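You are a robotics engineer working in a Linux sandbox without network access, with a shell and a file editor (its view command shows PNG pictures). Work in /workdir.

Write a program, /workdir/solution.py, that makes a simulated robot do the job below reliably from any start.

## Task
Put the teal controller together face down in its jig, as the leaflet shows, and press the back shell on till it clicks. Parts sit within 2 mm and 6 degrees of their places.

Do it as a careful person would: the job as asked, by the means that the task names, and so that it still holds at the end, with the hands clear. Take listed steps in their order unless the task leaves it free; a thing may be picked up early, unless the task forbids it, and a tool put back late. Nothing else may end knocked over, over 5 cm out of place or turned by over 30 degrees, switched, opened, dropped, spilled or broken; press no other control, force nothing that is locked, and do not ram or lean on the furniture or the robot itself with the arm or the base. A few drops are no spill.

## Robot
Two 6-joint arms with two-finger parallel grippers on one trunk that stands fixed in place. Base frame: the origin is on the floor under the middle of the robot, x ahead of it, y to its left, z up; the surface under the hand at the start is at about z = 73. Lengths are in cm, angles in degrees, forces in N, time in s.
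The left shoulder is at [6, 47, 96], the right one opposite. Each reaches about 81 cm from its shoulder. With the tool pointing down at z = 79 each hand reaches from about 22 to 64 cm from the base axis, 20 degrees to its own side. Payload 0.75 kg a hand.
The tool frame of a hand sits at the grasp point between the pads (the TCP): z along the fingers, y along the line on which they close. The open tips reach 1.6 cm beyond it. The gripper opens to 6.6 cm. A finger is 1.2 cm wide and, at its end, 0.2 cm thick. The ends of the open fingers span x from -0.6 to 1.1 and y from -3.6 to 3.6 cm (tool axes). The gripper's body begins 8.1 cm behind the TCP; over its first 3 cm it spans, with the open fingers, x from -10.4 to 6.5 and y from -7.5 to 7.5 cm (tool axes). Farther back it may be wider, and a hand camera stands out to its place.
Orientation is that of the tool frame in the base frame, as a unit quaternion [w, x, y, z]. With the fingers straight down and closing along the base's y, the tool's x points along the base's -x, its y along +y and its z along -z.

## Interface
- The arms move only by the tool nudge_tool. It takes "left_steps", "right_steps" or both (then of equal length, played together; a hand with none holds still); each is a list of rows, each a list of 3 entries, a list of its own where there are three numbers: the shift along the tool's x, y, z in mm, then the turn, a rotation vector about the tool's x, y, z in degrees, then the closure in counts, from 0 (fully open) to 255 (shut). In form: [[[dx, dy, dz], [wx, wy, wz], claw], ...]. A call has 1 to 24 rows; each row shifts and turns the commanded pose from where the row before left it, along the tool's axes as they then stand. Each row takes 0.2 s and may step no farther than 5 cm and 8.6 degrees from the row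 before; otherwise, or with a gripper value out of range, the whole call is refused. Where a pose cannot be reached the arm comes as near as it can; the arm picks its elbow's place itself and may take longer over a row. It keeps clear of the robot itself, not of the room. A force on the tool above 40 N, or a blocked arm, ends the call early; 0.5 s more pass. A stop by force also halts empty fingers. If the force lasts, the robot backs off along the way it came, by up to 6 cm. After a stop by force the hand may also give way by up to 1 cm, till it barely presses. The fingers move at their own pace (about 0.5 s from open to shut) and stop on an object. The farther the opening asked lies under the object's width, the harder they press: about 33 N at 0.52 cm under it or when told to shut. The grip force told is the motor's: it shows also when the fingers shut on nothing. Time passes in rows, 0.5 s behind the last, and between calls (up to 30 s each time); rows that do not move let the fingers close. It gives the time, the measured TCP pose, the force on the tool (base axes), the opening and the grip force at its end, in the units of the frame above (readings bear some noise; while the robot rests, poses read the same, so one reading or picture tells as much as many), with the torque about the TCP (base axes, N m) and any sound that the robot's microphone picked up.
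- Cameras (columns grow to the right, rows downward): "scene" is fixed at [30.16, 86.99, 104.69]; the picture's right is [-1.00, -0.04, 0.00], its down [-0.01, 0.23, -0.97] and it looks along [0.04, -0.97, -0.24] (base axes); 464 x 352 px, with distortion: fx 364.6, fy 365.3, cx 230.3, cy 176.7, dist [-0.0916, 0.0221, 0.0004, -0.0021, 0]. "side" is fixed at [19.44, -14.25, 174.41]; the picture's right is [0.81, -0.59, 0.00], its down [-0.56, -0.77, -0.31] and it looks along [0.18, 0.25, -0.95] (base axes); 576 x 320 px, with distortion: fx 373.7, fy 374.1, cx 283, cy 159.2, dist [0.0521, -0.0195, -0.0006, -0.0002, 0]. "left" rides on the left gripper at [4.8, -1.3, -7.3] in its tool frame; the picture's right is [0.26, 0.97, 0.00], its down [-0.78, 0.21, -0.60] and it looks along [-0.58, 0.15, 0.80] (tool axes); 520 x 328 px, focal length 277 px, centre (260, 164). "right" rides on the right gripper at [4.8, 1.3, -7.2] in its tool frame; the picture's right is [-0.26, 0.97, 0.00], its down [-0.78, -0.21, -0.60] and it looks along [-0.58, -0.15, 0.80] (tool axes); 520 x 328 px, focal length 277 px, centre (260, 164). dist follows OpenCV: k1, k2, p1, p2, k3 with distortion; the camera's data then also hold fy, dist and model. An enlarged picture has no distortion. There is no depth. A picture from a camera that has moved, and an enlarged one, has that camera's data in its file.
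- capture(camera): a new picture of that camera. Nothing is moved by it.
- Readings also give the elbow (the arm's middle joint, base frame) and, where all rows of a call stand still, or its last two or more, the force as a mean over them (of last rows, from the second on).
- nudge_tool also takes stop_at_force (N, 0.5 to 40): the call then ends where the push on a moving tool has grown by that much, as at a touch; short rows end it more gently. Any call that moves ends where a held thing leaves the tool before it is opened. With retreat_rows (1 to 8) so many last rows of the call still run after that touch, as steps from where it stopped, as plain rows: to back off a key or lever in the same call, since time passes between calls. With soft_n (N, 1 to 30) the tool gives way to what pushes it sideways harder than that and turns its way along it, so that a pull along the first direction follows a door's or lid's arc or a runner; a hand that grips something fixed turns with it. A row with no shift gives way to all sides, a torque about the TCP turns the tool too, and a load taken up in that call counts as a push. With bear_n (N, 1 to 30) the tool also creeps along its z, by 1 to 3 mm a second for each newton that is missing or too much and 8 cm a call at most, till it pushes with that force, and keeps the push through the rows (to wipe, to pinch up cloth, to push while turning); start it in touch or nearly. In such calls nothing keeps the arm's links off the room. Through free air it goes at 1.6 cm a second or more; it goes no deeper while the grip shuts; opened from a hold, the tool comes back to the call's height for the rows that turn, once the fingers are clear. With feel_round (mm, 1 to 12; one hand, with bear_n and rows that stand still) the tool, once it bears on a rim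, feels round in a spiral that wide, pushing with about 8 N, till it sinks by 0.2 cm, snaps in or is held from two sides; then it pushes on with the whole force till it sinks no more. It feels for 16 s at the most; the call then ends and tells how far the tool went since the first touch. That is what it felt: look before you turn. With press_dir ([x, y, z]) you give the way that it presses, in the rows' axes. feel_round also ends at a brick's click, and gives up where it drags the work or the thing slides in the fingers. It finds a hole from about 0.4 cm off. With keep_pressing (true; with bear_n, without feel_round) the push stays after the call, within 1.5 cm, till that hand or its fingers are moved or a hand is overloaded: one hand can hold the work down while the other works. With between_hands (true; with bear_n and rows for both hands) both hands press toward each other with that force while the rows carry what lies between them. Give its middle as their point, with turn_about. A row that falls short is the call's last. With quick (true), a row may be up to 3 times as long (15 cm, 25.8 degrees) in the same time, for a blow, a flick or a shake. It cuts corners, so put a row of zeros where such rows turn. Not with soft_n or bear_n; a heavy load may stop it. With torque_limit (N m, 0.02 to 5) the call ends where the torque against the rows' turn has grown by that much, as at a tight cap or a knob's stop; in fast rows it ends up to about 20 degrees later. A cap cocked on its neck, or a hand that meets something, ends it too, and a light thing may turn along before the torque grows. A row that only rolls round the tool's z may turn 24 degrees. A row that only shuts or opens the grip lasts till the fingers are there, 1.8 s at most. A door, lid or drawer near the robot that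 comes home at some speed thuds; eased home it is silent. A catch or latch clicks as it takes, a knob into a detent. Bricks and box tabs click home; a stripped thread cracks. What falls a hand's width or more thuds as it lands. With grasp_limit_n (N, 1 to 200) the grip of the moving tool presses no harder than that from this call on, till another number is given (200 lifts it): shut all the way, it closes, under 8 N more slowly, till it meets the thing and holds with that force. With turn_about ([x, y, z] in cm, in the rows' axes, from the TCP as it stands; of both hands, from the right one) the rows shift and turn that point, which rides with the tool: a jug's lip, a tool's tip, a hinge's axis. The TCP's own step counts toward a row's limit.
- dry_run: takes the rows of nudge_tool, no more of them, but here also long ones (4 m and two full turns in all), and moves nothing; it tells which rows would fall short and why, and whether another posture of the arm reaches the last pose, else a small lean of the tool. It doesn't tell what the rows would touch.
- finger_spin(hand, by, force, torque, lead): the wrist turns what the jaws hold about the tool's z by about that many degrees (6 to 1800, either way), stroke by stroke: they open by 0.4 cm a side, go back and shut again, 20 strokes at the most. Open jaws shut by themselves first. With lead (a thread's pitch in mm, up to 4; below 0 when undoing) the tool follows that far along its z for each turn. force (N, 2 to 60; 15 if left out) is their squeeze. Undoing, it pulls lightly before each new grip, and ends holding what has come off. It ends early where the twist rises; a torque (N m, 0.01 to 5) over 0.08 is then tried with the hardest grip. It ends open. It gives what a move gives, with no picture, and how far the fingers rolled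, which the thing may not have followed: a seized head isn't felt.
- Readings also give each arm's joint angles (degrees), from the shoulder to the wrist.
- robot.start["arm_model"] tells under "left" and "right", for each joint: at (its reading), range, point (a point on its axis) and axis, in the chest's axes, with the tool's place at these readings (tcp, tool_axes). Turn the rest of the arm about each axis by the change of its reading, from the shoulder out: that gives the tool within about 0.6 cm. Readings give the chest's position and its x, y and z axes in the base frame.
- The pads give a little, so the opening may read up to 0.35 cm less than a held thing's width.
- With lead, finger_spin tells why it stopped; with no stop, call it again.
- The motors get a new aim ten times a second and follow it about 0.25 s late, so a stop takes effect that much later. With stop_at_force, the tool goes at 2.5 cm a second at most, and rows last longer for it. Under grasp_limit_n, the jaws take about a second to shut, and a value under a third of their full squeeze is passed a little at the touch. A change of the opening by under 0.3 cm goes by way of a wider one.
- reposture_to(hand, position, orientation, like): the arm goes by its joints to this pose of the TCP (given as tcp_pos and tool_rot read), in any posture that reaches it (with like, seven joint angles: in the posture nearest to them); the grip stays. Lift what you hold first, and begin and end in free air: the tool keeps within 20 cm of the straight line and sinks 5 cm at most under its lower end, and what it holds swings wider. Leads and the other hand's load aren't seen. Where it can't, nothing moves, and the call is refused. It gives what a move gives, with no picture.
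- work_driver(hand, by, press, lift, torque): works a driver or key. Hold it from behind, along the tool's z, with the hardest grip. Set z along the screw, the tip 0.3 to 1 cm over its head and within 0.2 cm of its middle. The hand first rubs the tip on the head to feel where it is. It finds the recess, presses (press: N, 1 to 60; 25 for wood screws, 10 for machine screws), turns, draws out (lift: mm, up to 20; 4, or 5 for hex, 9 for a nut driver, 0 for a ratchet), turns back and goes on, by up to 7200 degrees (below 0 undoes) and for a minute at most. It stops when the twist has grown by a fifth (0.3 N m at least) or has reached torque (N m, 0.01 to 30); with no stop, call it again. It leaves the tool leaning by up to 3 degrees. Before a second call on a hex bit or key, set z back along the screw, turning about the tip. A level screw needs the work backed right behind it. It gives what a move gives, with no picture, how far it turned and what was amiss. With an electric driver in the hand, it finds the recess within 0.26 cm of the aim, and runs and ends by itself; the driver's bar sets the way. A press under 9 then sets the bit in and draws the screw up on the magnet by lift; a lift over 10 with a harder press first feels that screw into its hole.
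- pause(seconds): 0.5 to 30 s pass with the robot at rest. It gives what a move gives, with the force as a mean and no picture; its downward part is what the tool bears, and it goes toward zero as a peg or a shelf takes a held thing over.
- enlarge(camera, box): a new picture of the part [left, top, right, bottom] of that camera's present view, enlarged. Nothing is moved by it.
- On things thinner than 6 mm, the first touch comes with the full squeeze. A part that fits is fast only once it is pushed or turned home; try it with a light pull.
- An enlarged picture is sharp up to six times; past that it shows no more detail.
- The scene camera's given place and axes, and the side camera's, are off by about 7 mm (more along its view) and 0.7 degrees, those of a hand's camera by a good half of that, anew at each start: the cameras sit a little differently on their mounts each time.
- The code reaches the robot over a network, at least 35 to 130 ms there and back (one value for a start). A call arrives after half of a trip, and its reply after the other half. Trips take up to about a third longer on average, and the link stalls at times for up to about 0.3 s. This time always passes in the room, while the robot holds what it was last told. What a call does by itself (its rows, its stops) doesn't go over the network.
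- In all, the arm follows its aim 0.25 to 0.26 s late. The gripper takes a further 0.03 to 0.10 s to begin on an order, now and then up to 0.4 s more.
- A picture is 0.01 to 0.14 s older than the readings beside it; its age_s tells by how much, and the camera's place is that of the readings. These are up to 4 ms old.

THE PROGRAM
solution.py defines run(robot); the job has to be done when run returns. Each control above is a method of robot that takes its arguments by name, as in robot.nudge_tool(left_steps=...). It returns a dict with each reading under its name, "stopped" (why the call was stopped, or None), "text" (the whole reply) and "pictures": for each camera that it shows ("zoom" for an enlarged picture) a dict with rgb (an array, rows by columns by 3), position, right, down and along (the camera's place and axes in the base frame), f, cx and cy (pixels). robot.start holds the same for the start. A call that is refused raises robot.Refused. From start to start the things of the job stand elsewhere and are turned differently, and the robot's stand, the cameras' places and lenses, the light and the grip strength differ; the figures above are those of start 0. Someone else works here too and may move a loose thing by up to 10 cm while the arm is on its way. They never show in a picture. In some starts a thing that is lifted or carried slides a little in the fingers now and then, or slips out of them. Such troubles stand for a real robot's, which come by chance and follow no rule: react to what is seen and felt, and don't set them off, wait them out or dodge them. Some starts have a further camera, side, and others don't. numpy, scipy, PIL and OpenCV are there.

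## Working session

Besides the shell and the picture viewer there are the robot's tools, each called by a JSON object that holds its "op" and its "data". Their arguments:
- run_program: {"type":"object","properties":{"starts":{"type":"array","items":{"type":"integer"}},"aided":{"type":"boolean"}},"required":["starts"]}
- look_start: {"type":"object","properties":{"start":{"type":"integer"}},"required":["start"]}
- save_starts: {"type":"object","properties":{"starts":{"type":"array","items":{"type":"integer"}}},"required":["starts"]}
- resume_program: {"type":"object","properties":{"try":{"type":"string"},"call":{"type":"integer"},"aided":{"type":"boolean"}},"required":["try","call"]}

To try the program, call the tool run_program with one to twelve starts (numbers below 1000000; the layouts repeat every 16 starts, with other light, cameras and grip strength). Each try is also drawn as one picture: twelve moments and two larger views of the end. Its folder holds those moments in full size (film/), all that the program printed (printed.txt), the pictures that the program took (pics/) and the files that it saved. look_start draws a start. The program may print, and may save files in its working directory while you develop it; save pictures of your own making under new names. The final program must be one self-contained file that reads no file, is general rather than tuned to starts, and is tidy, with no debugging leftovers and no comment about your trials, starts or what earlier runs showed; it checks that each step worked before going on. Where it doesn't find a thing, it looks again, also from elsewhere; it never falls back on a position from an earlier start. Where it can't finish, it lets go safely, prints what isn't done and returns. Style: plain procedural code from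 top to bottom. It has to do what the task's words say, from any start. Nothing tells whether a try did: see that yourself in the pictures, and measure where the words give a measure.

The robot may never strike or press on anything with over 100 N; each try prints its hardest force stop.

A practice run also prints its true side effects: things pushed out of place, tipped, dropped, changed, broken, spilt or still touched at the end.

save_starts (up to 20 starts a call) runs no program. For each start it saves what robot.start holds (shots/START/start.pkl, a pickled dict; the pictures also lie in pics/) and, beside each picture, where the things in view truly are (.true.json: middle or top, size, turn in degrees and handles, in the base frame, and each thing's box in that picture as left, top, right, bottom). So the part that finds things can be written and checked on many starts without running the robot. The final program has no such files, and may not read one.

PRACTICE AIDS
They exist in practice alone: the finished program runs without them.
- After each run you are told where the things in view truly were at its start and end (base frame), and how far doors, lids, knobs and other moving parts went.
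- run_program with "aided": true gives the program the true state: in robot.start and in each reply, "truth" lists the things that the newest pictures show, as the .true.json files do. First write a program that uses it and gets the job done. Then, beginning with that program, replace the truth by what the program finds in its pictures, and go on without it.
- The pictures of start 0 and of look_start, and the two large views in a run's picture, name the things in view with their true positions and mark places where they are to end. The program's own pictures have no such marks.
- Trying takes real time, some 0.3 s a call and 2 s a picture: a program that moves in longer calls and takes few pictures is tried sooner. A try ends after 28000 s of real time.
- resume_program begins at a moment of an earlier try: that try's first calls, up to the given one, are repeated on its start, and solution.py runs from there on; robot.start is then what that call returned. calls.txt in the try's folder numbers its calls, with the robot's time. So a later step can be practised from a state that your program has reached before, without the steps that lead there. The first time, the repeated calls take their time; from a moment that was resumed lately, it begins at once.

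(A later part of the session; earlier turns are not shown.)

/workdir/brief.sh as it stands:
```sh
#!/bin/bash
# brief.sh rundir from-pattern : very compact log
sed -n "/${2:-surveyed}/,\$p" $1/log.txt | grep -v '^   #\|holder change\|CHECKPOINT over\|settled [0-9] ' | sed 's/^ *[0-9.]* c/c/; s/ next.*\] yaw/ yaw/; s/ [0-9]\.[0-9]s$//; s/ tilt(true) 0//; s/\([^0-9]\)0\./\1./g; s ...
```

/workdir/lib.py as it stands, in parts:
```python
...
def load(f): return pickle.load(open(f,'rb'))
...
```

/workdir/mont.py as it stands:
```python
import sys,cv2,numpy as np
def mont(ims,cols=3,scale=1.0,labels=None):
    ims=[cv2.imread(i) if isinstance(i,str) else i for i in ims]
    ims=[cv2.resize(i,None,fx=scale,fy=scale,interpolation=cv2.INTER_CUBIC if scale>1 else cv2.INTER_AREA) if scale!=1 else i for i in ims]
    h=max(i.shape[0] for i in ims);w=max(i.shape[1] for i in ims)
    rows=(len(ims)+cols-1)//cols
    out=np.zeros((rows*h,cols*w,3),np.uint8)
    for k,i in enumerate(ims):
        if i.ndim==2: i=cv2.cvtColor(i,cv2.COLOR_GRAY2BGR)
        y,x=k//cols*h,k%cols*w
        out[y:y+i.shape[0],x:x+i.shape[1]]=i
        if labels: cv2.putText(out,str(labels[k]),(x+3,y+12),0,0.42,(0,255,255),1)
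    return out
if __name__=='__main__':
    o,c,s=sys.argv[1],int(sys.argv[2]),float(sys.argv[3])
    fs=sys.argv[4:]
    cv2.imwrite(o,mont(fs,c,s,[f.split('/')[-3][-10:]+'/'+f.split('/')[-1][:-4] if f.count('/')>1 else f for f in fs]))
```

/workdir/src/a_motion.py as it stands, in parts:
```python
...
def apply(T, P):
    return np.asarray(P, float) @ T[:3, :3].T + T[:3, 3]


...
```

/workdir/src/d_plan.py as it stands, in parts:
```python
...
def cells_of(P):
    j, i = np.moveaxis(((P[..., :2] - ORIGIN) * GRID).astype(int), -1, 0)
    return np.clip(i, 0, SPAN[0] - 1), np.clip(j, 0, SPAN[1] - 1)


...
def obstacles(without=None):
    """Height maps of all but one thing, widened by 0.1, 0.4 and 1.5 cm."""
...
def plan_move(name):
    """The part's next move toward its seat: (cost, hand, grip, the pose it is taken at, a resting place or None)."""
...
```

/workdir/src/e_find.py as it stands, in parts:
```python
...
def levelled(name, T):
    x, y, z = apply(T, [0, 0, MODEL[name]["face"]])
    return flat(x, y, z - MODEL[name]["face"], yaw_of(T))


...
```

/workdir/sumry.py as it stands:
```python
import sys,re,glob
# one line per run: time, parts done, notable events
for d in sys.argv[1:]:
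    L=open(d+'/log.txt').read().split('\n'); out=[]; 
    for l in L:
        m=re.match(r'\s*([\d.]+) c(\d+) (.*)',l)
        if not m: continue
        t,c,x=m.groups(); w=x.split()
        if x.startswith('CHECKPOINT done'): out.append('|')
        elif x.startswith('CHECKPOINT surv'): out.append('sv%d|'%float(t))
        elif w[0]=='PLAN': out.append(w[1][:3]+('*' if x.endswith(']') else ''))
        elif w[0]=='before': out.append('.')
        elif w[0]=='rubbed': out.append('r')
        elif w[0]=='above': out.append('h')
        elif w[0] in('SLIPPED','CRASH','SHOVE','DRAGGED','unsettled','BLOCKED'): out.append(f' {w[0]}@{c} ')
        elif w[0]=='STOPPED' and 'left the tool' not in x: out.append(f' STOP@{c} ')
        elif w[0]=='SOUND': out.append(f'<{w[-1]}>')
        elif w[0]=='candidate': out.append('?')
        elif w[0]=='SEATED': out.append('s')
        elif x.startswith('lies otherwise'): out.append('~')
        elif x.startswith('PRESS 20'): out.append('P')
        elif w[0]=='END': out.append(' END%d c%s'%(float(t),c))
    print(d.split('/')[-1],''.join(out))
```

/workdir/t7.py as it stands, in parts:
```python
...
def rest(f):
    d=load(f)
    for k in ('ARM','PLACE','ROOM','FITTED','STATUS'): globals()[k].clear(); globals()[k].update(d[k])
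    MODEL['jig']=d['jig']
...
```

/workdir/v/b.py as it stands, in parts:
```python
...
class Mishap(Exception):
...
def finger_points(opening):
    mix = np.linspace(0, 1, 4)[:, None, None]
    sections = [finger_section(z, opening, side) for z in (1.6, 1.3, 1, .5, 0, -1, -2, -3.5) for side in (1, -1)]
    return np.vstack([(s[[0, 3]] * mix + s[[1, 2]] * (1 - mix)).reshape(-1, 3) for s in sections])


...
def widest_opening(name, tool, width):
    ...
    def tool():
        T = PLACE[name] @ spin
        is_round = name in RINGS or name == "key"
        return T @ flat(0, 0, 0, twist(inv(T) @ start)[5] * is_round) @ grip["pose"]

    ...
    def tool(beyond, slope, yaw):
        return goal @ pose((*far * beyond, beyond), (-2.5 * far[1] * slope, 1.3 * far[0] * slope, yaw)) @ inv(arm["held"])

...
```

{"op": "run_program", "data": {"starts": [75,67,74,66], "aided": true}}

```text
start 75: the program ran to its end; ended at 1175 s after 822 calls; force stops 0; side effects: none; picture: runs/044_start75/film.png
truly, at the start (base frame, cm): controller jig middle [57.0, -6.0, 74.5], turned -90.0 degrees; front shell middle [54.9, 23.4, 74.5], turned 102.0 degrees; orange pad button middle [39.4, 20.6, 74.2], turned -97.0 degrees; white pad button middle [44.3, 24.3, 74.2], turned 74.0 degrees; purple pad button middle [40.7, -6.8, 74.2], turned 171.0 degrees; yellow pad button middle [66.9, -12.8, 74.2], turned 106.0 degrees; direction key middle [45.6, 5.5, 74.2], turned 6.0 degrees; rubber key sheet middle [45.5, -4.0, 74.7], turned -94.0 degrees; main board middle [62.5, -25.5, 74.8], turned -97.0 degrees; pouch battery middle [38.5, -16.8, 74.0], turned -49.0 degrees; vibration motor middle [44.7, -35.4, 74.1], turned 46.0 degrees; back shell middle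 [44.9, -28.5, 74.5], turned -177.0 degrees; project mat middle [53.0, -6.0, 73.7], turned -90.0 degrees
truly, at the end (base frame, cm): controller jig middle [54.2, -7.9, 74.5], turned -96.0 degrees; front shell middle [54.2, -7.9, 75.6], turned -96.0 degrees; orange pad button middle [54.7, -2.6, 74.9], turned 44.0 degrees; white pad button middle [55.9, -4.0, 74.9], turned 150.0 degrees; purple pad button middle [54.5, -5.1, 74.9], turned 68.0 degrees; yellow pad button middle [53.4, -3.7, 74.9], turned 88.0 degrees; direction key middle [53.8, -11.8, 74.9], turned -5.0 degrees; rubber key sheet middle [54.2, -7.8, 75.8], turned -95.0 degrees; main board middle [54.2, -7.8, 76.3], turned -97.0 degrees; pouch battery middle [54.7, -3.8, 76.6], turned -97.0 degrees; vibration motor middle [53.7, -11.9, 76.7], turned -97.0 degrees; back shell middle [54.2, -7.9, 76.7], turned 84.0 degrees
The controller is put together and its back shell has clicked home.

start 67: the program ran to its end; ended at 2290 s after 1725 calls; force stops 0; side effects: none; picture: runs/044_start67/film.png
truly, at the start (base frame, cm): controller jig middle [52.0, -6.0, 74.5], turned -90.0 degrees; front shell middle [57.5, 13.0, 74.5], turned -84.0 degrees; orange pad button middle [35.8, 22.0, 74.2], turned 168.0 degrees; white pad button middle [50.4, 19.7, 74.2], turned -149.0 degrees; purple pad button middle [38.1, 28.6, 74.2], turned 75.0 degrees; yellow pad button middle [36.3, 6.2, 74.2], turned 23.0 degrees; direction key middle [31.6, -8.5, 74.1], turned -84.0 degrees; rubber key sheet middle [40.5, -4.0, 74.7], turned -94.0 degrees; main board middle [57.5, -25.5, 74.8], turned -97.0 degrees; pouch battery middle [60.1, -6.5, 74.0], turned -31.0 degrees; vibration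 motor middle [36.3, -14.4, 74.1], turned -36.0 degrees; back shell middle [49.6, -32.1, 74.5], turned -91.0 degrees; project mat middle [48.0, -6.0, 73.7], turned -90.0 degrees
truly, at the end (base frame, cm): controller jig middle [52.1, -1.4, 74.5], turned -93.0 degrees; front shell middle [53.1, -1.3, 76.4], turned -78.0 degrees; direction key middle [53.8, -5.2, 76.1], turned -169.0 degrees; rubber key sheet middle [53.1, -1.2, 76.5], turned -78.0 degrees; main board middle [53.2, -1.1, 77.0], turned -77.0 degrees; pouch battery middle [44.0, 6.2, 74.0], turned -1.0 degrees; vibration motor middle [36.3, -14.4, 74.1], turned -36.0 degrees; back shell middle [49.6, -32.1, 74.5], turned -92.0 degrees
Not done: the back shell hasn't clicked home. Parts that aren't in: battery, motor, back

start 74: the program ran to its end; ended at 498 s after 270 calls; force stops 0; side effects: pad front on the floor; picture: runs/044_start74/film.png
truly, at the start (base frame, cm): controller jig middle [54.8, -7.6, 74.5], turned -80.0 degrees; front shell middle [58.7, 10.7, 74.5], turned -102.0 degrees; orange pad button middle [45.8, -23.0, 74.2], turned 25.0 degrees; white pad button middle [32.3, -0.4, 74.2], turned -69.0 degrees; purple pad button middle [36.1, 19.2, 74.2], turned 28.0 degrees; yellow pad button middle [30.1, -4.1, 73.6], turned -104.0 degrees; direction key middle [46.1, 18.3, 74.2], turned -17.0 degrees; rubber key sheet middle [40.5, -4.0, 74.7], turned -94.0 degrees; main board middle [57.5, -25.5, 74.8], turned -97.0 degrees; pouch battery middle [36.1, 5.7, 74.0], turned 148.0 degrees; vibration motor middle [50.1, -36.9, 74.1], turned -61.0 degrees; back shell middle [39.7, -34.6, 74.5], turned 88.0 degrees; project mat middle [48.0, -6.0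, 73.7], turned -90.0 degrees
truly, at the end (base frame, cm): controller jig middle [52.0, -9.3, 74.5], turned -91.0 degrees; front shell middle [17.5, -47.2, 0.9], turned 161.0 degrees; orange pad button middle [45.8, -23.0, 74.2], turned 25.0 degrees; white pad button middle [32.3, -0.4, 74.2], turned -69.0 degrees; purple pad button middle [36.1, 19.2, 74.2], turned 28.0 degrees; yellow pad button middle [30.1, -4.1, 73.6], turned -104.0 degrees; direction key middle [46.1, 18.3, 74.2], turned -17.0 degrees; rubber key sheet middle [40.5, -4.0, 74.7], turned -94.0 degrees; main board middle [57.5, -25.5, 74.8], turned -97.0 degrees; pouch battery middle [36.1, 5.7, 74.0], turned 148.0 degrees; vibration motor middle [50.1, -36.9, 74.1], turned -61.0 degrees; back shell middle [39.7, -34.6, 74.5], turned 88.0 degrees
Not done: the back shell hasn't clicked home. Parts that aren't in: front, key, purple, orange, white, yellow, sheet, board, battery, motor, back

start 66: the program ran to its end; ended at 1033 s after 649 calls; force stops 0; side effects: none; picture: runs/044_start66/film.png
truly, at the start (base frame, cm): controller jig middle [56.7, -6.2, 74.5], turned 107.0 degrees; front shell middle [56.6, 15.8, 74.5], turned -176.0 degrees; orange pad button middle [45.8, 22.4, 74.2], turned 78.0 degrees; white pad button middle [51.3, 7.6, 74.2], turned 149.0 degrees; purple pad button middle [44.5, 2.7, 74.2], turned -37.0 degrees; yellow pad button middle [30.1, 9.7, 73.6], turned 91.0 degrees; direction key middle [44.8, 14.2, 74.2], turned 93.0 degrees; rubber key sheet middle [40.5, -9.0, 74.7], turned -94.0 degrees; main board middle [57.5, -30.5, 74.8], turned -97.0 degrees; pouch battery middle [50.2, -20.8, 74.0], turned 85.0 degrees;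 vibration motor middle [53.0, -44.1, 74.1], turned -168.0 degrees; back shell middle [35.6, -27.7, 74.5], turned 95.0 degrees; project mat middle [48.0, -11.0, 73.7], turned -90.0 degrees
truly, at the end (base frame, cm): controller jig middle [53.4, -7.9, 74.5], turned 91.0 degrees; front shell middle [53.3, -7.9, 75.6], turned -89.0 degrees; orange pad button middle [53.3, -2.7, 74.9], turned -146.0 degrees; white pad button middle [54.5, -3.9, 74.9], turned 77.0 degrees; purple pad button middle [53.3, -5.2, 74.9], turned -43.0 degrees; yellow pad button middle [52.0, -3.9, 74.9], turned -71.0 degrees; direction key middle [53.4, -11.9, 74.9], turned 91.0 degrees; rubber key sheet middle [53.3, -7.9, 75.8], turned -89.0 degrees; main board middle [53.3, -7.9, 76.3], turned -89.0 degrees; pouch battery middle [53.3, -3.9, 76.6], turned -90.0 degrees; vibration motor middle [53.4, -12.1, 76.7], turned -89.0 degrees; back shell middle [53.3, -7.9, 76.7], turned -88.0 degrees; project mat middle [48.0, -11.0, 73.7], turned -90.0 degrees
The controller is put together and its back shell has clicked home.
```

```bash
cd /workdir; for d in runs/044_* runs/043* runs/042_start7[89]; do echo $d $(stat -c '%w' $d | cut -c12-19) $(stat -c '%y' $d/film.png | cut -c12-19) $(wc -l < $d/calls.txt); done; python3 sumry.py runs/044_*; ./brief.sh runs/044_start74 surveyed 150 | head -40
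```

```text
runs/044_start66 23:50:02 00:00:00 649
runs/044_start67 23:50:05 00:00:00 1725
runs/044_start74 23:50:04 00:00:00 270
runs/044_start75 23:50:04 00:00:00 822
runs/043_start112 21:55:40 00:00:00 584
runs/042_start78 21:05:22 00:00:00 546
runs/042_start79 21:05:23 00:00:00 592
044_start66 sv166| DRAGGED@88 fro*fro.s|key*key.s|pur....s|ora*ora.r.rs|whi*whi.s|yel~yel*yel.s|she.s|boa.s|bat*bat..s|mot.s|bach<snap>s|P END1033 c649
044_start67 sv164|fro*fro.s|key~key~key......key......key.s|pur...s|ora.s|whi..r..r..s|yel.rs|she.s|boa.s|bat BLOCKED@621 bat BLOCKED@641 batbatbatbatbat???????bat BLOCKED@1008 .r BLOCKED@1041 ???????bat.r.rbat.r.rbatbatbatbat.r.r.r.r.r.rbat BLOCKED@1468 ????????????????batbatbat END2289 c1725
044_start74 sv171| DRAGGED@85 fro SHOVE@85 ?fro*fro SLIPPED@151 ??????<thud>???????????? END497 c270
044_start75 sv164| DRAGGED@84 fro*fro.s|key....s|pur.r.r.r.r.r.rpur.s|ora*ora.s|whi*whi.s|yel..r..r..yel..s|she.s|boa.s|bat.r.r.r.r.r.rbat.rs|mot.s|bach<snap>s|P END1175 c822
c69 CHECKPOINT surveyed
c69 JIG GAIN 19.759736736851384 [1.45 -3.3 . . . -12.] 3.6259663756568754
c74 #13 jig r r1.5 q .89 s .80 p .66 sh .51 yaw .1 z .06
c77 #14 jig r r.6 q .84 s .80 p .71 sh .40 yaw .1 z .07
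c85 #15 jig r r3.0 q .90 s .81 p .85 sh .93 yaw .0 z .03
c85 DRAGGED [-.34 .19 .03 .3 .1 1.01]
c85 JIG GAIN .2427789969837102 [.33 -.2 . . . -1.01] 1.6883762045979176
c85 PLAN front inf left lean -20 5.8
c85 SHOVE front 9.46938075794271 left
c90 #16 front l r1.5 q .25 s .67 p .05 sh .03 yaw -3.6 z .62
c91 #17 front l r1.5 q .27 s .73 p .00 sh .02 yaw 175.3 z .22
c104 settled 11 [-.03 -.31 -1.76 .33 .37 .23]
c108 candidate front [52.8 9.31 73.6]
c109 #18 front l r1.5 q .95 s .86 p 1.00 sh 1.00 yaw -.2 z .02
c109 JIG GAIN .2427789969837102 [.33 -.2 . . . -1.01] 1.6883762045979176
c109 PLAN front 6.7 left lean 20 5.8 [46.88 7.59]
c113 #19 front l r1.5 q .95 s .86 p .83 sh .63 yaw -.2 z .03
c116 #20 front l r.6 q .94 s .85 p .91 sh .61 yaw -.2 z .02
c121 shut 5.74 18.9 grip error [-.03 . -.05 .58 .56 .]
c123 #21 front l r.3 q .94 s .85 p .96 sh .55 yaw -98.3 tilt .2 
c123 held change [.02 -.01 .05 .08 -.26 -.08] o 5.74
c124 STOP [46.88 7.59 73.6]
c126 #22 front l r.3 q .94 s .85 p .96 sh .55 yaw -104.5 tilt .1 
c126 held change [-. -. -.01 -.04 .06 -.01] o 5.74
c130 put down at [46.98 7.78 73.62]
c132 JIG GAIN .2427789969837102 [.33 -.2 . . . -1.01] 1.6883762045979176
c132 PLAN front 1.9 right lean 35 5.8
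c136 #23 front r r1.5 q .94 s .85 p .81 sh .70 yaw -.2 z .07
c139 #24 front r r.6 q .93 s .84 p .79 sh .63 yaw -.1 z .07
c148 shut 5.74 18.7 grip error [.03 . -.09 -.45 -.01 .08]
c150 #25 front r r.3 q .92 s .83 p .75 sh .62 yaw -104.3 tilt .4 
c150 held change [.11 .01 -.99 .36 .36 -.11] o 5.83
c151 STOPPED stopped in row 1 (right hand): the held thing left the tool; the commanded pose is now the measured one
c151 DEVIATE right aim [15.89 60.13 43.71 40.61 68.39 91.6] q [46.25 57.81 60.32 33.2 33.71 126.1] []
c151 SLIPPED front 1.08 [46.09 4.47 76.39]
c156 candidate front [52.89 2.2 73.6]
c157 #26 front l r1.5 q .41 s .41 p .00 sh .76 yaw -175.3 tilt(true) 36 z -17.48
c158 #27 front l r1.5 q .41 s .41 p .00 sh .76 yaw 5.8 tilt(true) 36 z -16.96
c158 candidate front [52.88 -3.16 74.13]
c159 #28 front l r1.5 q .43 s .43 p .00 sh .46 yaw 179.7 tilt(true) 36 z -17.75
```

```bash
cd /workdir && for d in runs/044_* runs/042_* runs/032_start4* runs/032_start69; do echo $d $(stat -c '%y' $d/o/001.jpg | cut -c12-19) $(stat -c '%y' $d/log.txt | cut -c12-19) $(wc -l < $d/calls.txt) $(ls $d/pics | grep -c png); done; ls -la --time-style=full-iso runs/043_start112 | head; python3 mont.py v/m.png 3 0.8 runs/044_start74/o/0{23,24,25,21,16,17}.jpg
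```

```text
runs/044_start66 23:51:15 00:19:12 649 163
runs/044_start67 23:51:20 01:05:14 1725 533
runs/044_start74 23:51:20 00:03:16 270 118
runs/044_start75 23:51:20 00:25:31 822 184
runs/042_start66 21:07:08 21:40:02 767 171
runs/042_start67 21:06:34 21:15:05 239 74
runs/042_start74 21:07:10 21:29:42 654 143
runs/042_start75 21:06:34 21:34:39 845 181
runs/042_start78 21:06:34 21:26:23 546 147
runs/042_start79 21:06:34 21:28:55 592 150
runs/032_start48 18:21:44 18:38:46 500 143
runs/032_start49 18:22:26 18:37:39 490 139
runs/032_start69 18:21:43 18:44:02 608 151
total 1360
drwxr-xr-x   4 agent agent    4096 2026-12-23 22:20:25.921944926 +0000 .
drwxr-xr-x 106 agent agent    4096 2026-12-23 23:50:05.002171807 +0000 ..
-rw-r--r--   1 agent agent   12823 1970-01-01 00:00:00.000000000 +0000 calls.txt
drwxr-xr-x   2 agent agent    4096 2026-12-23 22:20:25.833944922 +0000 film
-rw-r--r--   1 agent agent 1248374 1970-01-01 00:00:00.000000000 +0000 film.png
drwxr-xr-x   2 agent agent   12288 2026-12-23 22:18:38.298356368 +0000 pics
-rw-r--r--   1 agent agent      68 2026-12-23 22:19:48.877943364 +0000 printed.txt
-rw-r--r--   1 agent agent   96183 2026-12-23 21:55:40.125141513 +0000 solution.py
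```

View /workdir/v/m.png

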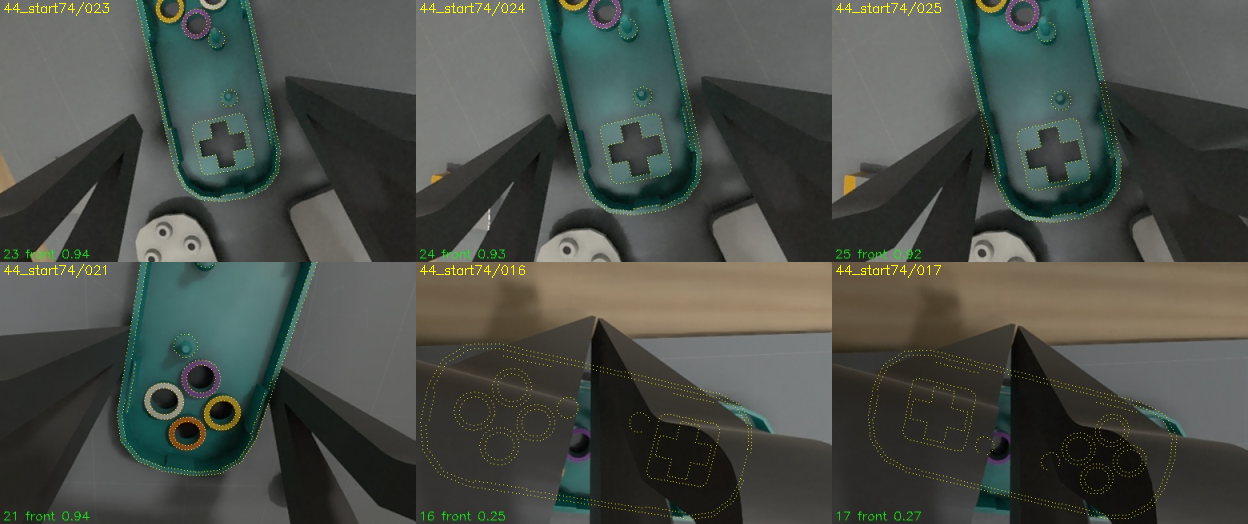

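```bash
cd /workdir && ./brief.sh runs/044_start67 'done board' 140 | grep -v DEVIATE | head -48; grep -c RESYNC runs/044*/log.txt; grep -h RESYNC runs/044*/log.txt | head -12 | cut -c1-90
```

```text
c609 CHECKPOINT done board
c609 PLAN battery 8.8 right lean 40 3.6
c611 #123 battery r r1.5 q .93 s .84 p 1.00 sh 1.00 yaw 1.0 z .03
c614 #124 battery r r.6 q .90 s .81 p 1.00 sh 1.00 yaw 1.1 z -.05
c621 BLOCKED [-.14 .82 .99 -.68 .52 -1.61] [2.1 -1.39 -6.53 -.11 -.18 .71]
c622 PLAN battery 8.4 right lean 35 3.6
c624 #125 battery r r1.5 q .90 s .81 p 1.00 sh 1.00 yaw 1.2 z -.06
c629 #126 battery r r.6 q .89 s .80 p 1.00 sh 1.00 yaw 1.1 z -.08
c641 BLOCKED [-.02 1.08 .67 -1.18 .68 -1.5] [1.09 -.59 -4.52 -.09 .27 .26]
c642 PLAN battery 9.0 right lean 35 3.6
c644 #127 battery r r1.5 q .90 s .81 p 1.00 sh 1.00 yaw 1.1 z -.01
c649 #128 battery r r.6 q .89 s .80 p 1.00 sh 1.00 yaw 1.2 z -.09
c667 settled 18 [-.3 -2.71 -2.72 .04 .52 .37]
c668 shut 3.54 11.4 grip error [-. -. -.11 -.37 1.28 .39]
c670 #129 battery r r.3 q .91 s .82 p 1.00 sh .81 yaw -29.1 tilt 1.7 
c670 held change [-.01 -.1 .08 -8.34 -2.24 -.72] o 3.54
c674 #130 battery r r.3 q .91 s .82 p 1.00 sh .81 yaw -89.3 tilt 1.9 
c674 held change [.01 -.01 .02 -.21 -.47 -.14] o 3.54
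c675 #131 jig r r2.0 q .61 s .57 p 1.00 sh .41 yaw -88.4 tilt .3 
c677 #132 jig r r12.0 q .71 s .62 p .68 sh .59 yaw -89.7 tilt .3 
c679 #133 jig r r12.0 q .52 s .45 p .47 sh .55 yaw -47.7 tilt .1 
c681 #134 jig r r12.0 q .68 s .59 p 1.00 sh .53 yaw -90.4 tilt .1 
c683 #135 jig r r12.0 q .56 s .49 p .50 sh .54 yaw -117.0 tilt .1 
c685 #136 jig r r12.0 q .75 s .69 p .41 sh .60 yaw -87.2 tilt .2 
c685 jig change [-3.97 5.35 -.21 -.82 .07 2.7]
c687 #137 battery r r.3 q .92 s .83 p 1.00 sh .80 yaw -87.8 tilt .2 
c687 held change [-. -. . -.04 .13 .04] o 3.54
c688 #138 jig r r2.0 q .68 s .59 p 1.00 sh .47 yaw -89.4 tilt .1 
c690 #139 jig r r12.0 q .72 s .63 p .96 sh .54 yaw -87.2 tilt .1 
c692 #140 jig r r12.0 q .55 s .57 p .70 sh .34 yaw -88.3 tilt .1 
c694 #141 jig r r12.0 q .68 s .59 p .66 sh .46 yaw -83.0 tilt .1 
c696 #142 jig r r12.0 q .60 s .66 p .16 sh .37 yaw -90.0 tilt .4 
c698 #143 jig r r12.0 q .80 s .74 p .42 sh .49 yaw -88.8 tilt .3 
c698 jig change [-3.96 6.08 -.18 -.03 -.42 -1.6]
c700 #144 battery r r.3 q .91 s .82 p 1.00 sh .81 yaw -89.3 tilt .5 
c700 held change [. -. -. .01 -.08 -.02] o 3.54
c701 #145 jig r r2.0 q .66 s .60 p .91 sh .42 yaw -90.0 tilt .2 
c703 #146 jig r r12.0 q .70 s .61 p .97 sh .53 yaw -87.0 tilt .0 
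c705 #147 jig r r12.0 q .56 s .47 p .80 sh .49 yaw -68.3 tilt .1 
c707 #148 jig r r12.0 q .65 s .56 p .69 sh .52 yaw -98.3 tilt .2 
c709 #149 jig r r12.0 q .57 s .49 p .50 sh .53 yaw -90.1 tilt .2 
c711 #150 jig r r12.0 q .78 s .72 p .45 sh .50 yaw -89.2 tilt .2 
c711 jig change [-4. 5.8 -.05 .04 .11 -.39]
c712 STOP [44.45 -11.63 73.6]
c714 #151 battery r r.3 q .91 s .82 p 1.00 sh .82 yaw -89.7 tilt 11.6 
c714 held change [.02 .17 -.08 10.93 .35 .13] o 3.54
c720 put down at [44.33 -11.84 73.6]
c722 PLAN battery 1.9 right lean 35 2.6
runs/044_start66/log.txt:1
runs/044_start67/log.txt:19
runs/044_start74/log.txt:3
runs/044_start75/log.txt:0
 894.9 c546 RESYNC [ 0.    0.49 -0.6   0.    0.    0.  ]
  37.1 c25 RESYNC [0.   0.   0.31 0.   0.   0.  ]
 310.3 c158 RESYNC [ 0.    0.   -0.44  0.    0.    0.  ]
1099.0 c826 RESYNC [0.   0.   0.67 0.   0.   0.  ]
1255.4 c936 RESYNC [ 0.   0.   0.   0.  -0.5  0. ]
1285.1 c956 RESYNC [0.   0.   0.59 0.   0.   0.  ]
1286.9 c958 RESYNC [0.   0.   0.   0.31 0.   0.  ]
1408.8 c1057 RESYNC [ 0.    0.   -0.33  0.    0.    0.  ]
1458.7 c1092 RESYNC [ 0.    0.   -0.39  0.    0.37  0.  ]
1643.1 c1236 RESYNC [ 0.    0.    1.46  0.   -0.33  0.  ]
1673.5 c1261 RESYNC [ 0.    0.    0.    0.25 -0.54  0.  ]
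1774.3 c1349 RESYNC [ 0.   -0.15  0.37  0.    0.    0.  ]
```

```bash
cd /workdir && ./brief.sh runs/044_start67 'done front' 130 | grep -v 'DEVIATE\|before\|seat change' | head -48
```

```text
c134 CHECKPOINT done front
c134 PLAN key .4 right lean -10 2.9
c137 #26 key r r1.5 q .82 s .73 p 1.00 sh 1.00 yaw -7.1 tilt(true) 28 z .46
c138 #27 key r r1.5 q .85 s .79 p 1.00 sh 1.00 yaw 41.9 tilt(true) 28 z .73
c138 lies otherwise [.63 .62 .35 21.53 -26.31 -4.65]
c138 PLAN key 1.0 right lean -10 2.9
c141 #28 key r r1.5 q .85 s .76 p 1.00 sh 1.00 yaw -7.8 tilt(true) 28 z .69
c141 lies otherwise [.58 .63 .1 24.9 -23.87 -5.52]
c141 PLAN key 1.5 right lean 5 2.9
c144 #29 key r r1.5 q .86 s .77 p 1.00 sh 1.00 yaw -3.5 tilt(true) 28 z .70
c147 #30 key r r.6 q .91 s .82 p 1.00 sh 1.00 yaw -31.1 tilt(true) 28 z .69
c151 shut 2.78 22.8 grip error [-.08 -.02 -.04 -.25 .56 -20.75]
c153 #31 key r r.3 q .89 s .80 p 1.00 sh .69 yaw -25.4 tilt 29.1 
c153 held change [.08 .06 .01 2.23 -1.32 .22] o 2.78
c156 #32 key r r.3 q .87 s .78 p 1.00 sh .70 yaw 86.1 tilt .7 
c156 held change [-.02 -.01 .01 -.36 .39 .] o 2.78
c157 #33 jig r r2.0 q .88 s .80 p 1.00 sh .44 yaw -89.4 tilt .2 
c157 jig change [.02 -.03 .02 -.28 -.21 .25]
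c158 RESYNC [. . -.44 . . .]
c166 after [.05 .09 -.08] [-9.2 -7.1 7.4]
c176 after [-.03 -.13 -.05] [-3.1 -2.9 5.1]
c186 after [.11 -.09 -.07] [-10.1 -9.1 8.1]
c194 after [-.09 .16 -.07] [6.2 5.4 7.7]
c205 after [.02 -.09 -.07] [-6.6 -5.4 6.2]
c212 after [-.07 -.06 -.06] [-10. -8.7 6.7]
c215 STOP
c218 #40 key r r.3 q .87 s .78 p 1.00 sh .69 yaw -21.3 tilt 27.9 
c218 held change [. .01 -.01 .79 -.64 .] o 2.78
c222 put down at [31.95 -8.46 73.43]
c224 PLAN key 2.0 right lean 5 2.9
c226 #41 key r r1.5 q .90 s .81 p 1.00 sh 1.00 yaw -26.7 tilt(true) 22 z .58
c229 #42 key r r.6 q .91 s .82 p 1.00 sh 1.00 yaw -23.7 tilt(true) 22 z .58
c233 shut 2.78 23.3 grip error [-.07 -.02 .02 .06 -.02 6.36]
c235 #43 key r r.3 q .86 s .77 p 1.00 sh .70 yaw -19.2 tilt 24.4 
c235 held change [.15 -.01 -. -.38 -3.26 -.95] o 2.78
c239 #44 key r r.3 q .88 s .79 p 1.00 sh .70 yaw 170.6 tilt .9 
c239 held change [-.03 . .02 -.09 1.35 .] o 2.78
c240 #45 jig r r2.0 q .91 s .82 p 1.00 sh .54 yaw -89.4 tilt .2 
c240 jig change [.03 -.04 .06 .48 .34 .06]
c250 after [.06 .01 -.09] [-.5 -1.1 5.9]
c255 after [. -.03 -.05] [3. 2.7 5.6]
c266 after [.07 .03 -.07] [-2.5 -2.1 2.6]
c270 after [-.14 -.06 -.09] [-6.6 -4.8 4.3]
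c277 after [.08 .03 -.05] [-4.4 -3.7 4.2]
c283 after [.04 -.05 -.05] [-1.4 -1.2 4.8]
c286 STOP [52.5 -17.56 73.6]
c288 #52 key r r.3 q .89 s .80 p 1.00 sh .70 yaw 158.3 tilt .6 
c288 held change [.01 .01 -. .72 -.69 .] o 2.78
```

```bash
cd /workdir && python3 mont.py v/m.png 3 0.8 runs/044_start67/o/{122,123,124,128,129,131}.jpg; cat > n7.py <<'X'
from t7 import *
rest('runs/044_start67/cp609.pkl'); name='battery'; PLACE[name]=load('runs/044_start67/o/124.pkl')['found'][0]['pose']; PLACE[name]=levelled(name,PLACE[name])
c,h,g,st,stop=plan_move(name); tool=st@g['pose']; maps=obstacles(name); print(c,h,g['width'],tool.round(2),stop,PLACE['jig'][:3,3])
for nm,P,M in (('f',finger_points(g['width']),maps[0]),('f+',finger_points(g['width']+.7),maps[0]),('f+1.6',finger_points(g['width']+1.6),maps[0]),('f1',finger_points(g['width']+.6),maps[1]),('body',BODY,maps[2]),('body0',BODY,maps[0])):
    W=apply(tool,P); d=W[:,2]-M[cells_of(W)]; k=np.argsort(d)[:2]; print(nm,[(d[i].round(2),P[i].round(1),W[i].round(1)) for i in k])
print(widest_opening(name,tool,g['width']))
X
python3 n7.py; grep -n 'c61[4-9] \|c62[01] ' -A7 runs/044_start67/log.txt | grep '#' | head -8 | cut -c1-200
```

```text
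9.127303955212456 right 3.6 [[ 0.38  0.87  0.32 59.8 ]
 [ 0.66 -0.5   0.56 -7.2 ]
 [ 0.64  0.   -0.77 75.36]
 [ 0.    0.    0.    1.  ]] None [52.3  -5.63 73.63]
f [(np.float64(0.45), array([-0.1,  1.8,  1.6]), array([61.8, -7.3, 74. ])), (np.float64(0.45), array([-0.1,  2. ,  1.6]), array([61.9, -7.4, 74. ]))]
f+ [(np.float64(0.18), array([-1.4, -3.9, -2. ]), array([55.3, -7.3, 76. ])), (np.float64(0.45), array([-0.1,  2.1,  1.6]), array([62.1, -7.5, 74. ]))]
f+1.6 [(np.float64(0.45), array([-0.1,  2.6,  1.6]), array([62.5, -7.7, 74. ])), (np.float64(0.45), array([-0.1,  2.7,  1.6]), array([62.6, -7.8, 74. ]))]
f1 [(np.float64(0.18), array([-1.4, -3.8, -2. ]), array([55.3, -7.3, 76. ])), (np.float64(0.45), array([-0.1,  2.1,  1.6]), array([62. , -7.4, 74. ]))]
body [(np.float64(1.84), array([-2. , -5. , -5.5]), array([52.9, -9.1, 78.3])), (np.float64(1.85), array([-2. , -7.5, -5.5]), array([50.8, -7.8, 78.3]))]
body0 [(np.float64(1.84), array([-2. , -5. , -5.5]), array([52.9, -9.1, 78.3])), (np.float64(2.26), array([-2. , -7.5, -5.5]), array([50.8, -7.8, 78.3]))]
4.7
415: 837.9 c614 see#124 battery r r0.6 q 0.90 seen 0.81 paint 1.00 share 1.00 next 0.90 [60.55 -5.89 73.55] yaw -29.9 tilt 7.3 err [0.42 0.57] yaw 1.1 tilt(true) 0 z -0.05 0.3s
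417-   # miss [ -0.92  -1.01 -12.62   3.49  -1.36   0.36] q [ 30.59  60.11  58.8   37.69  31.71 125.98] change [-0.45  0.58  2.4   9.32 -3.53 -8.33] sag [ 0.04 -0.87 -0.22 -0.36 -0.46 -0.01]
418-   # miss [ 1.6  -2.46 -4.16  1.96 -0.68  0.82] q [ 30.3   60.73  60.63  46.68  28.01 117.99] change [-0.4   0.    1.27  5.49 -0.11 -5.71] sag [-0.02 -0.89 -0.03 -0.25 -0.4  -0.13]
419-   # miss [ 2.37 -1.63 -4.96  1.15 -0.5   0.64] q [ 30.01  60.73  61.44  52.02  27.59 112.83] change [-0.32  0.    1.03  3.43  0.14 -4.01] sag [-0.06 -0.89  0.14 -0.19 -0.3  -0.32]
420-   # miss [ 2.43 -1.22 -5.49  0.61 -0.47  0.59] q [ 29.79  60.7   62.03  55.5   27.49 109.62] change [-0.2   0.    0.91  2.1  -0.   -3.05] sag [-0.09 -0.89  0.29 -0.21 -0.14 -0.6 ]
421-   # miss [ 2.23 -1.46 -5.51  0.12 -0.54  0.74] q [ 29.59  60.67  62.56  58.32  27.31 107.41] change [-0.08  0.    0.72  0.94 -0.01 -2.55] sag [-0.09 -0.89  0.42 -0.46 -0.08 -0.88]
422-   # miss [ 2.28 -1.19 -6.13 -0.02 -0.3   0.62] q [ 29.56  60.56  63.    60.    27.04 105.4 ] change [-0.02  0.    0.73  0.54 -0.21 -1.85] sag [-0.1  -0.61  0.52 -0.72  0.01 -1.07]
423-   # miss [ 2.1  -1.39 -6.53 -0.11 -0.18  0.71] q [ 29.57  60.41  63.44  61.1   26.61 104.32] change [ 0.06  0.    0.73  0.26 -0.36 -1.58] sag [-0.11 -0.33  0.62 -0.92  0.09 -1.34]
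```

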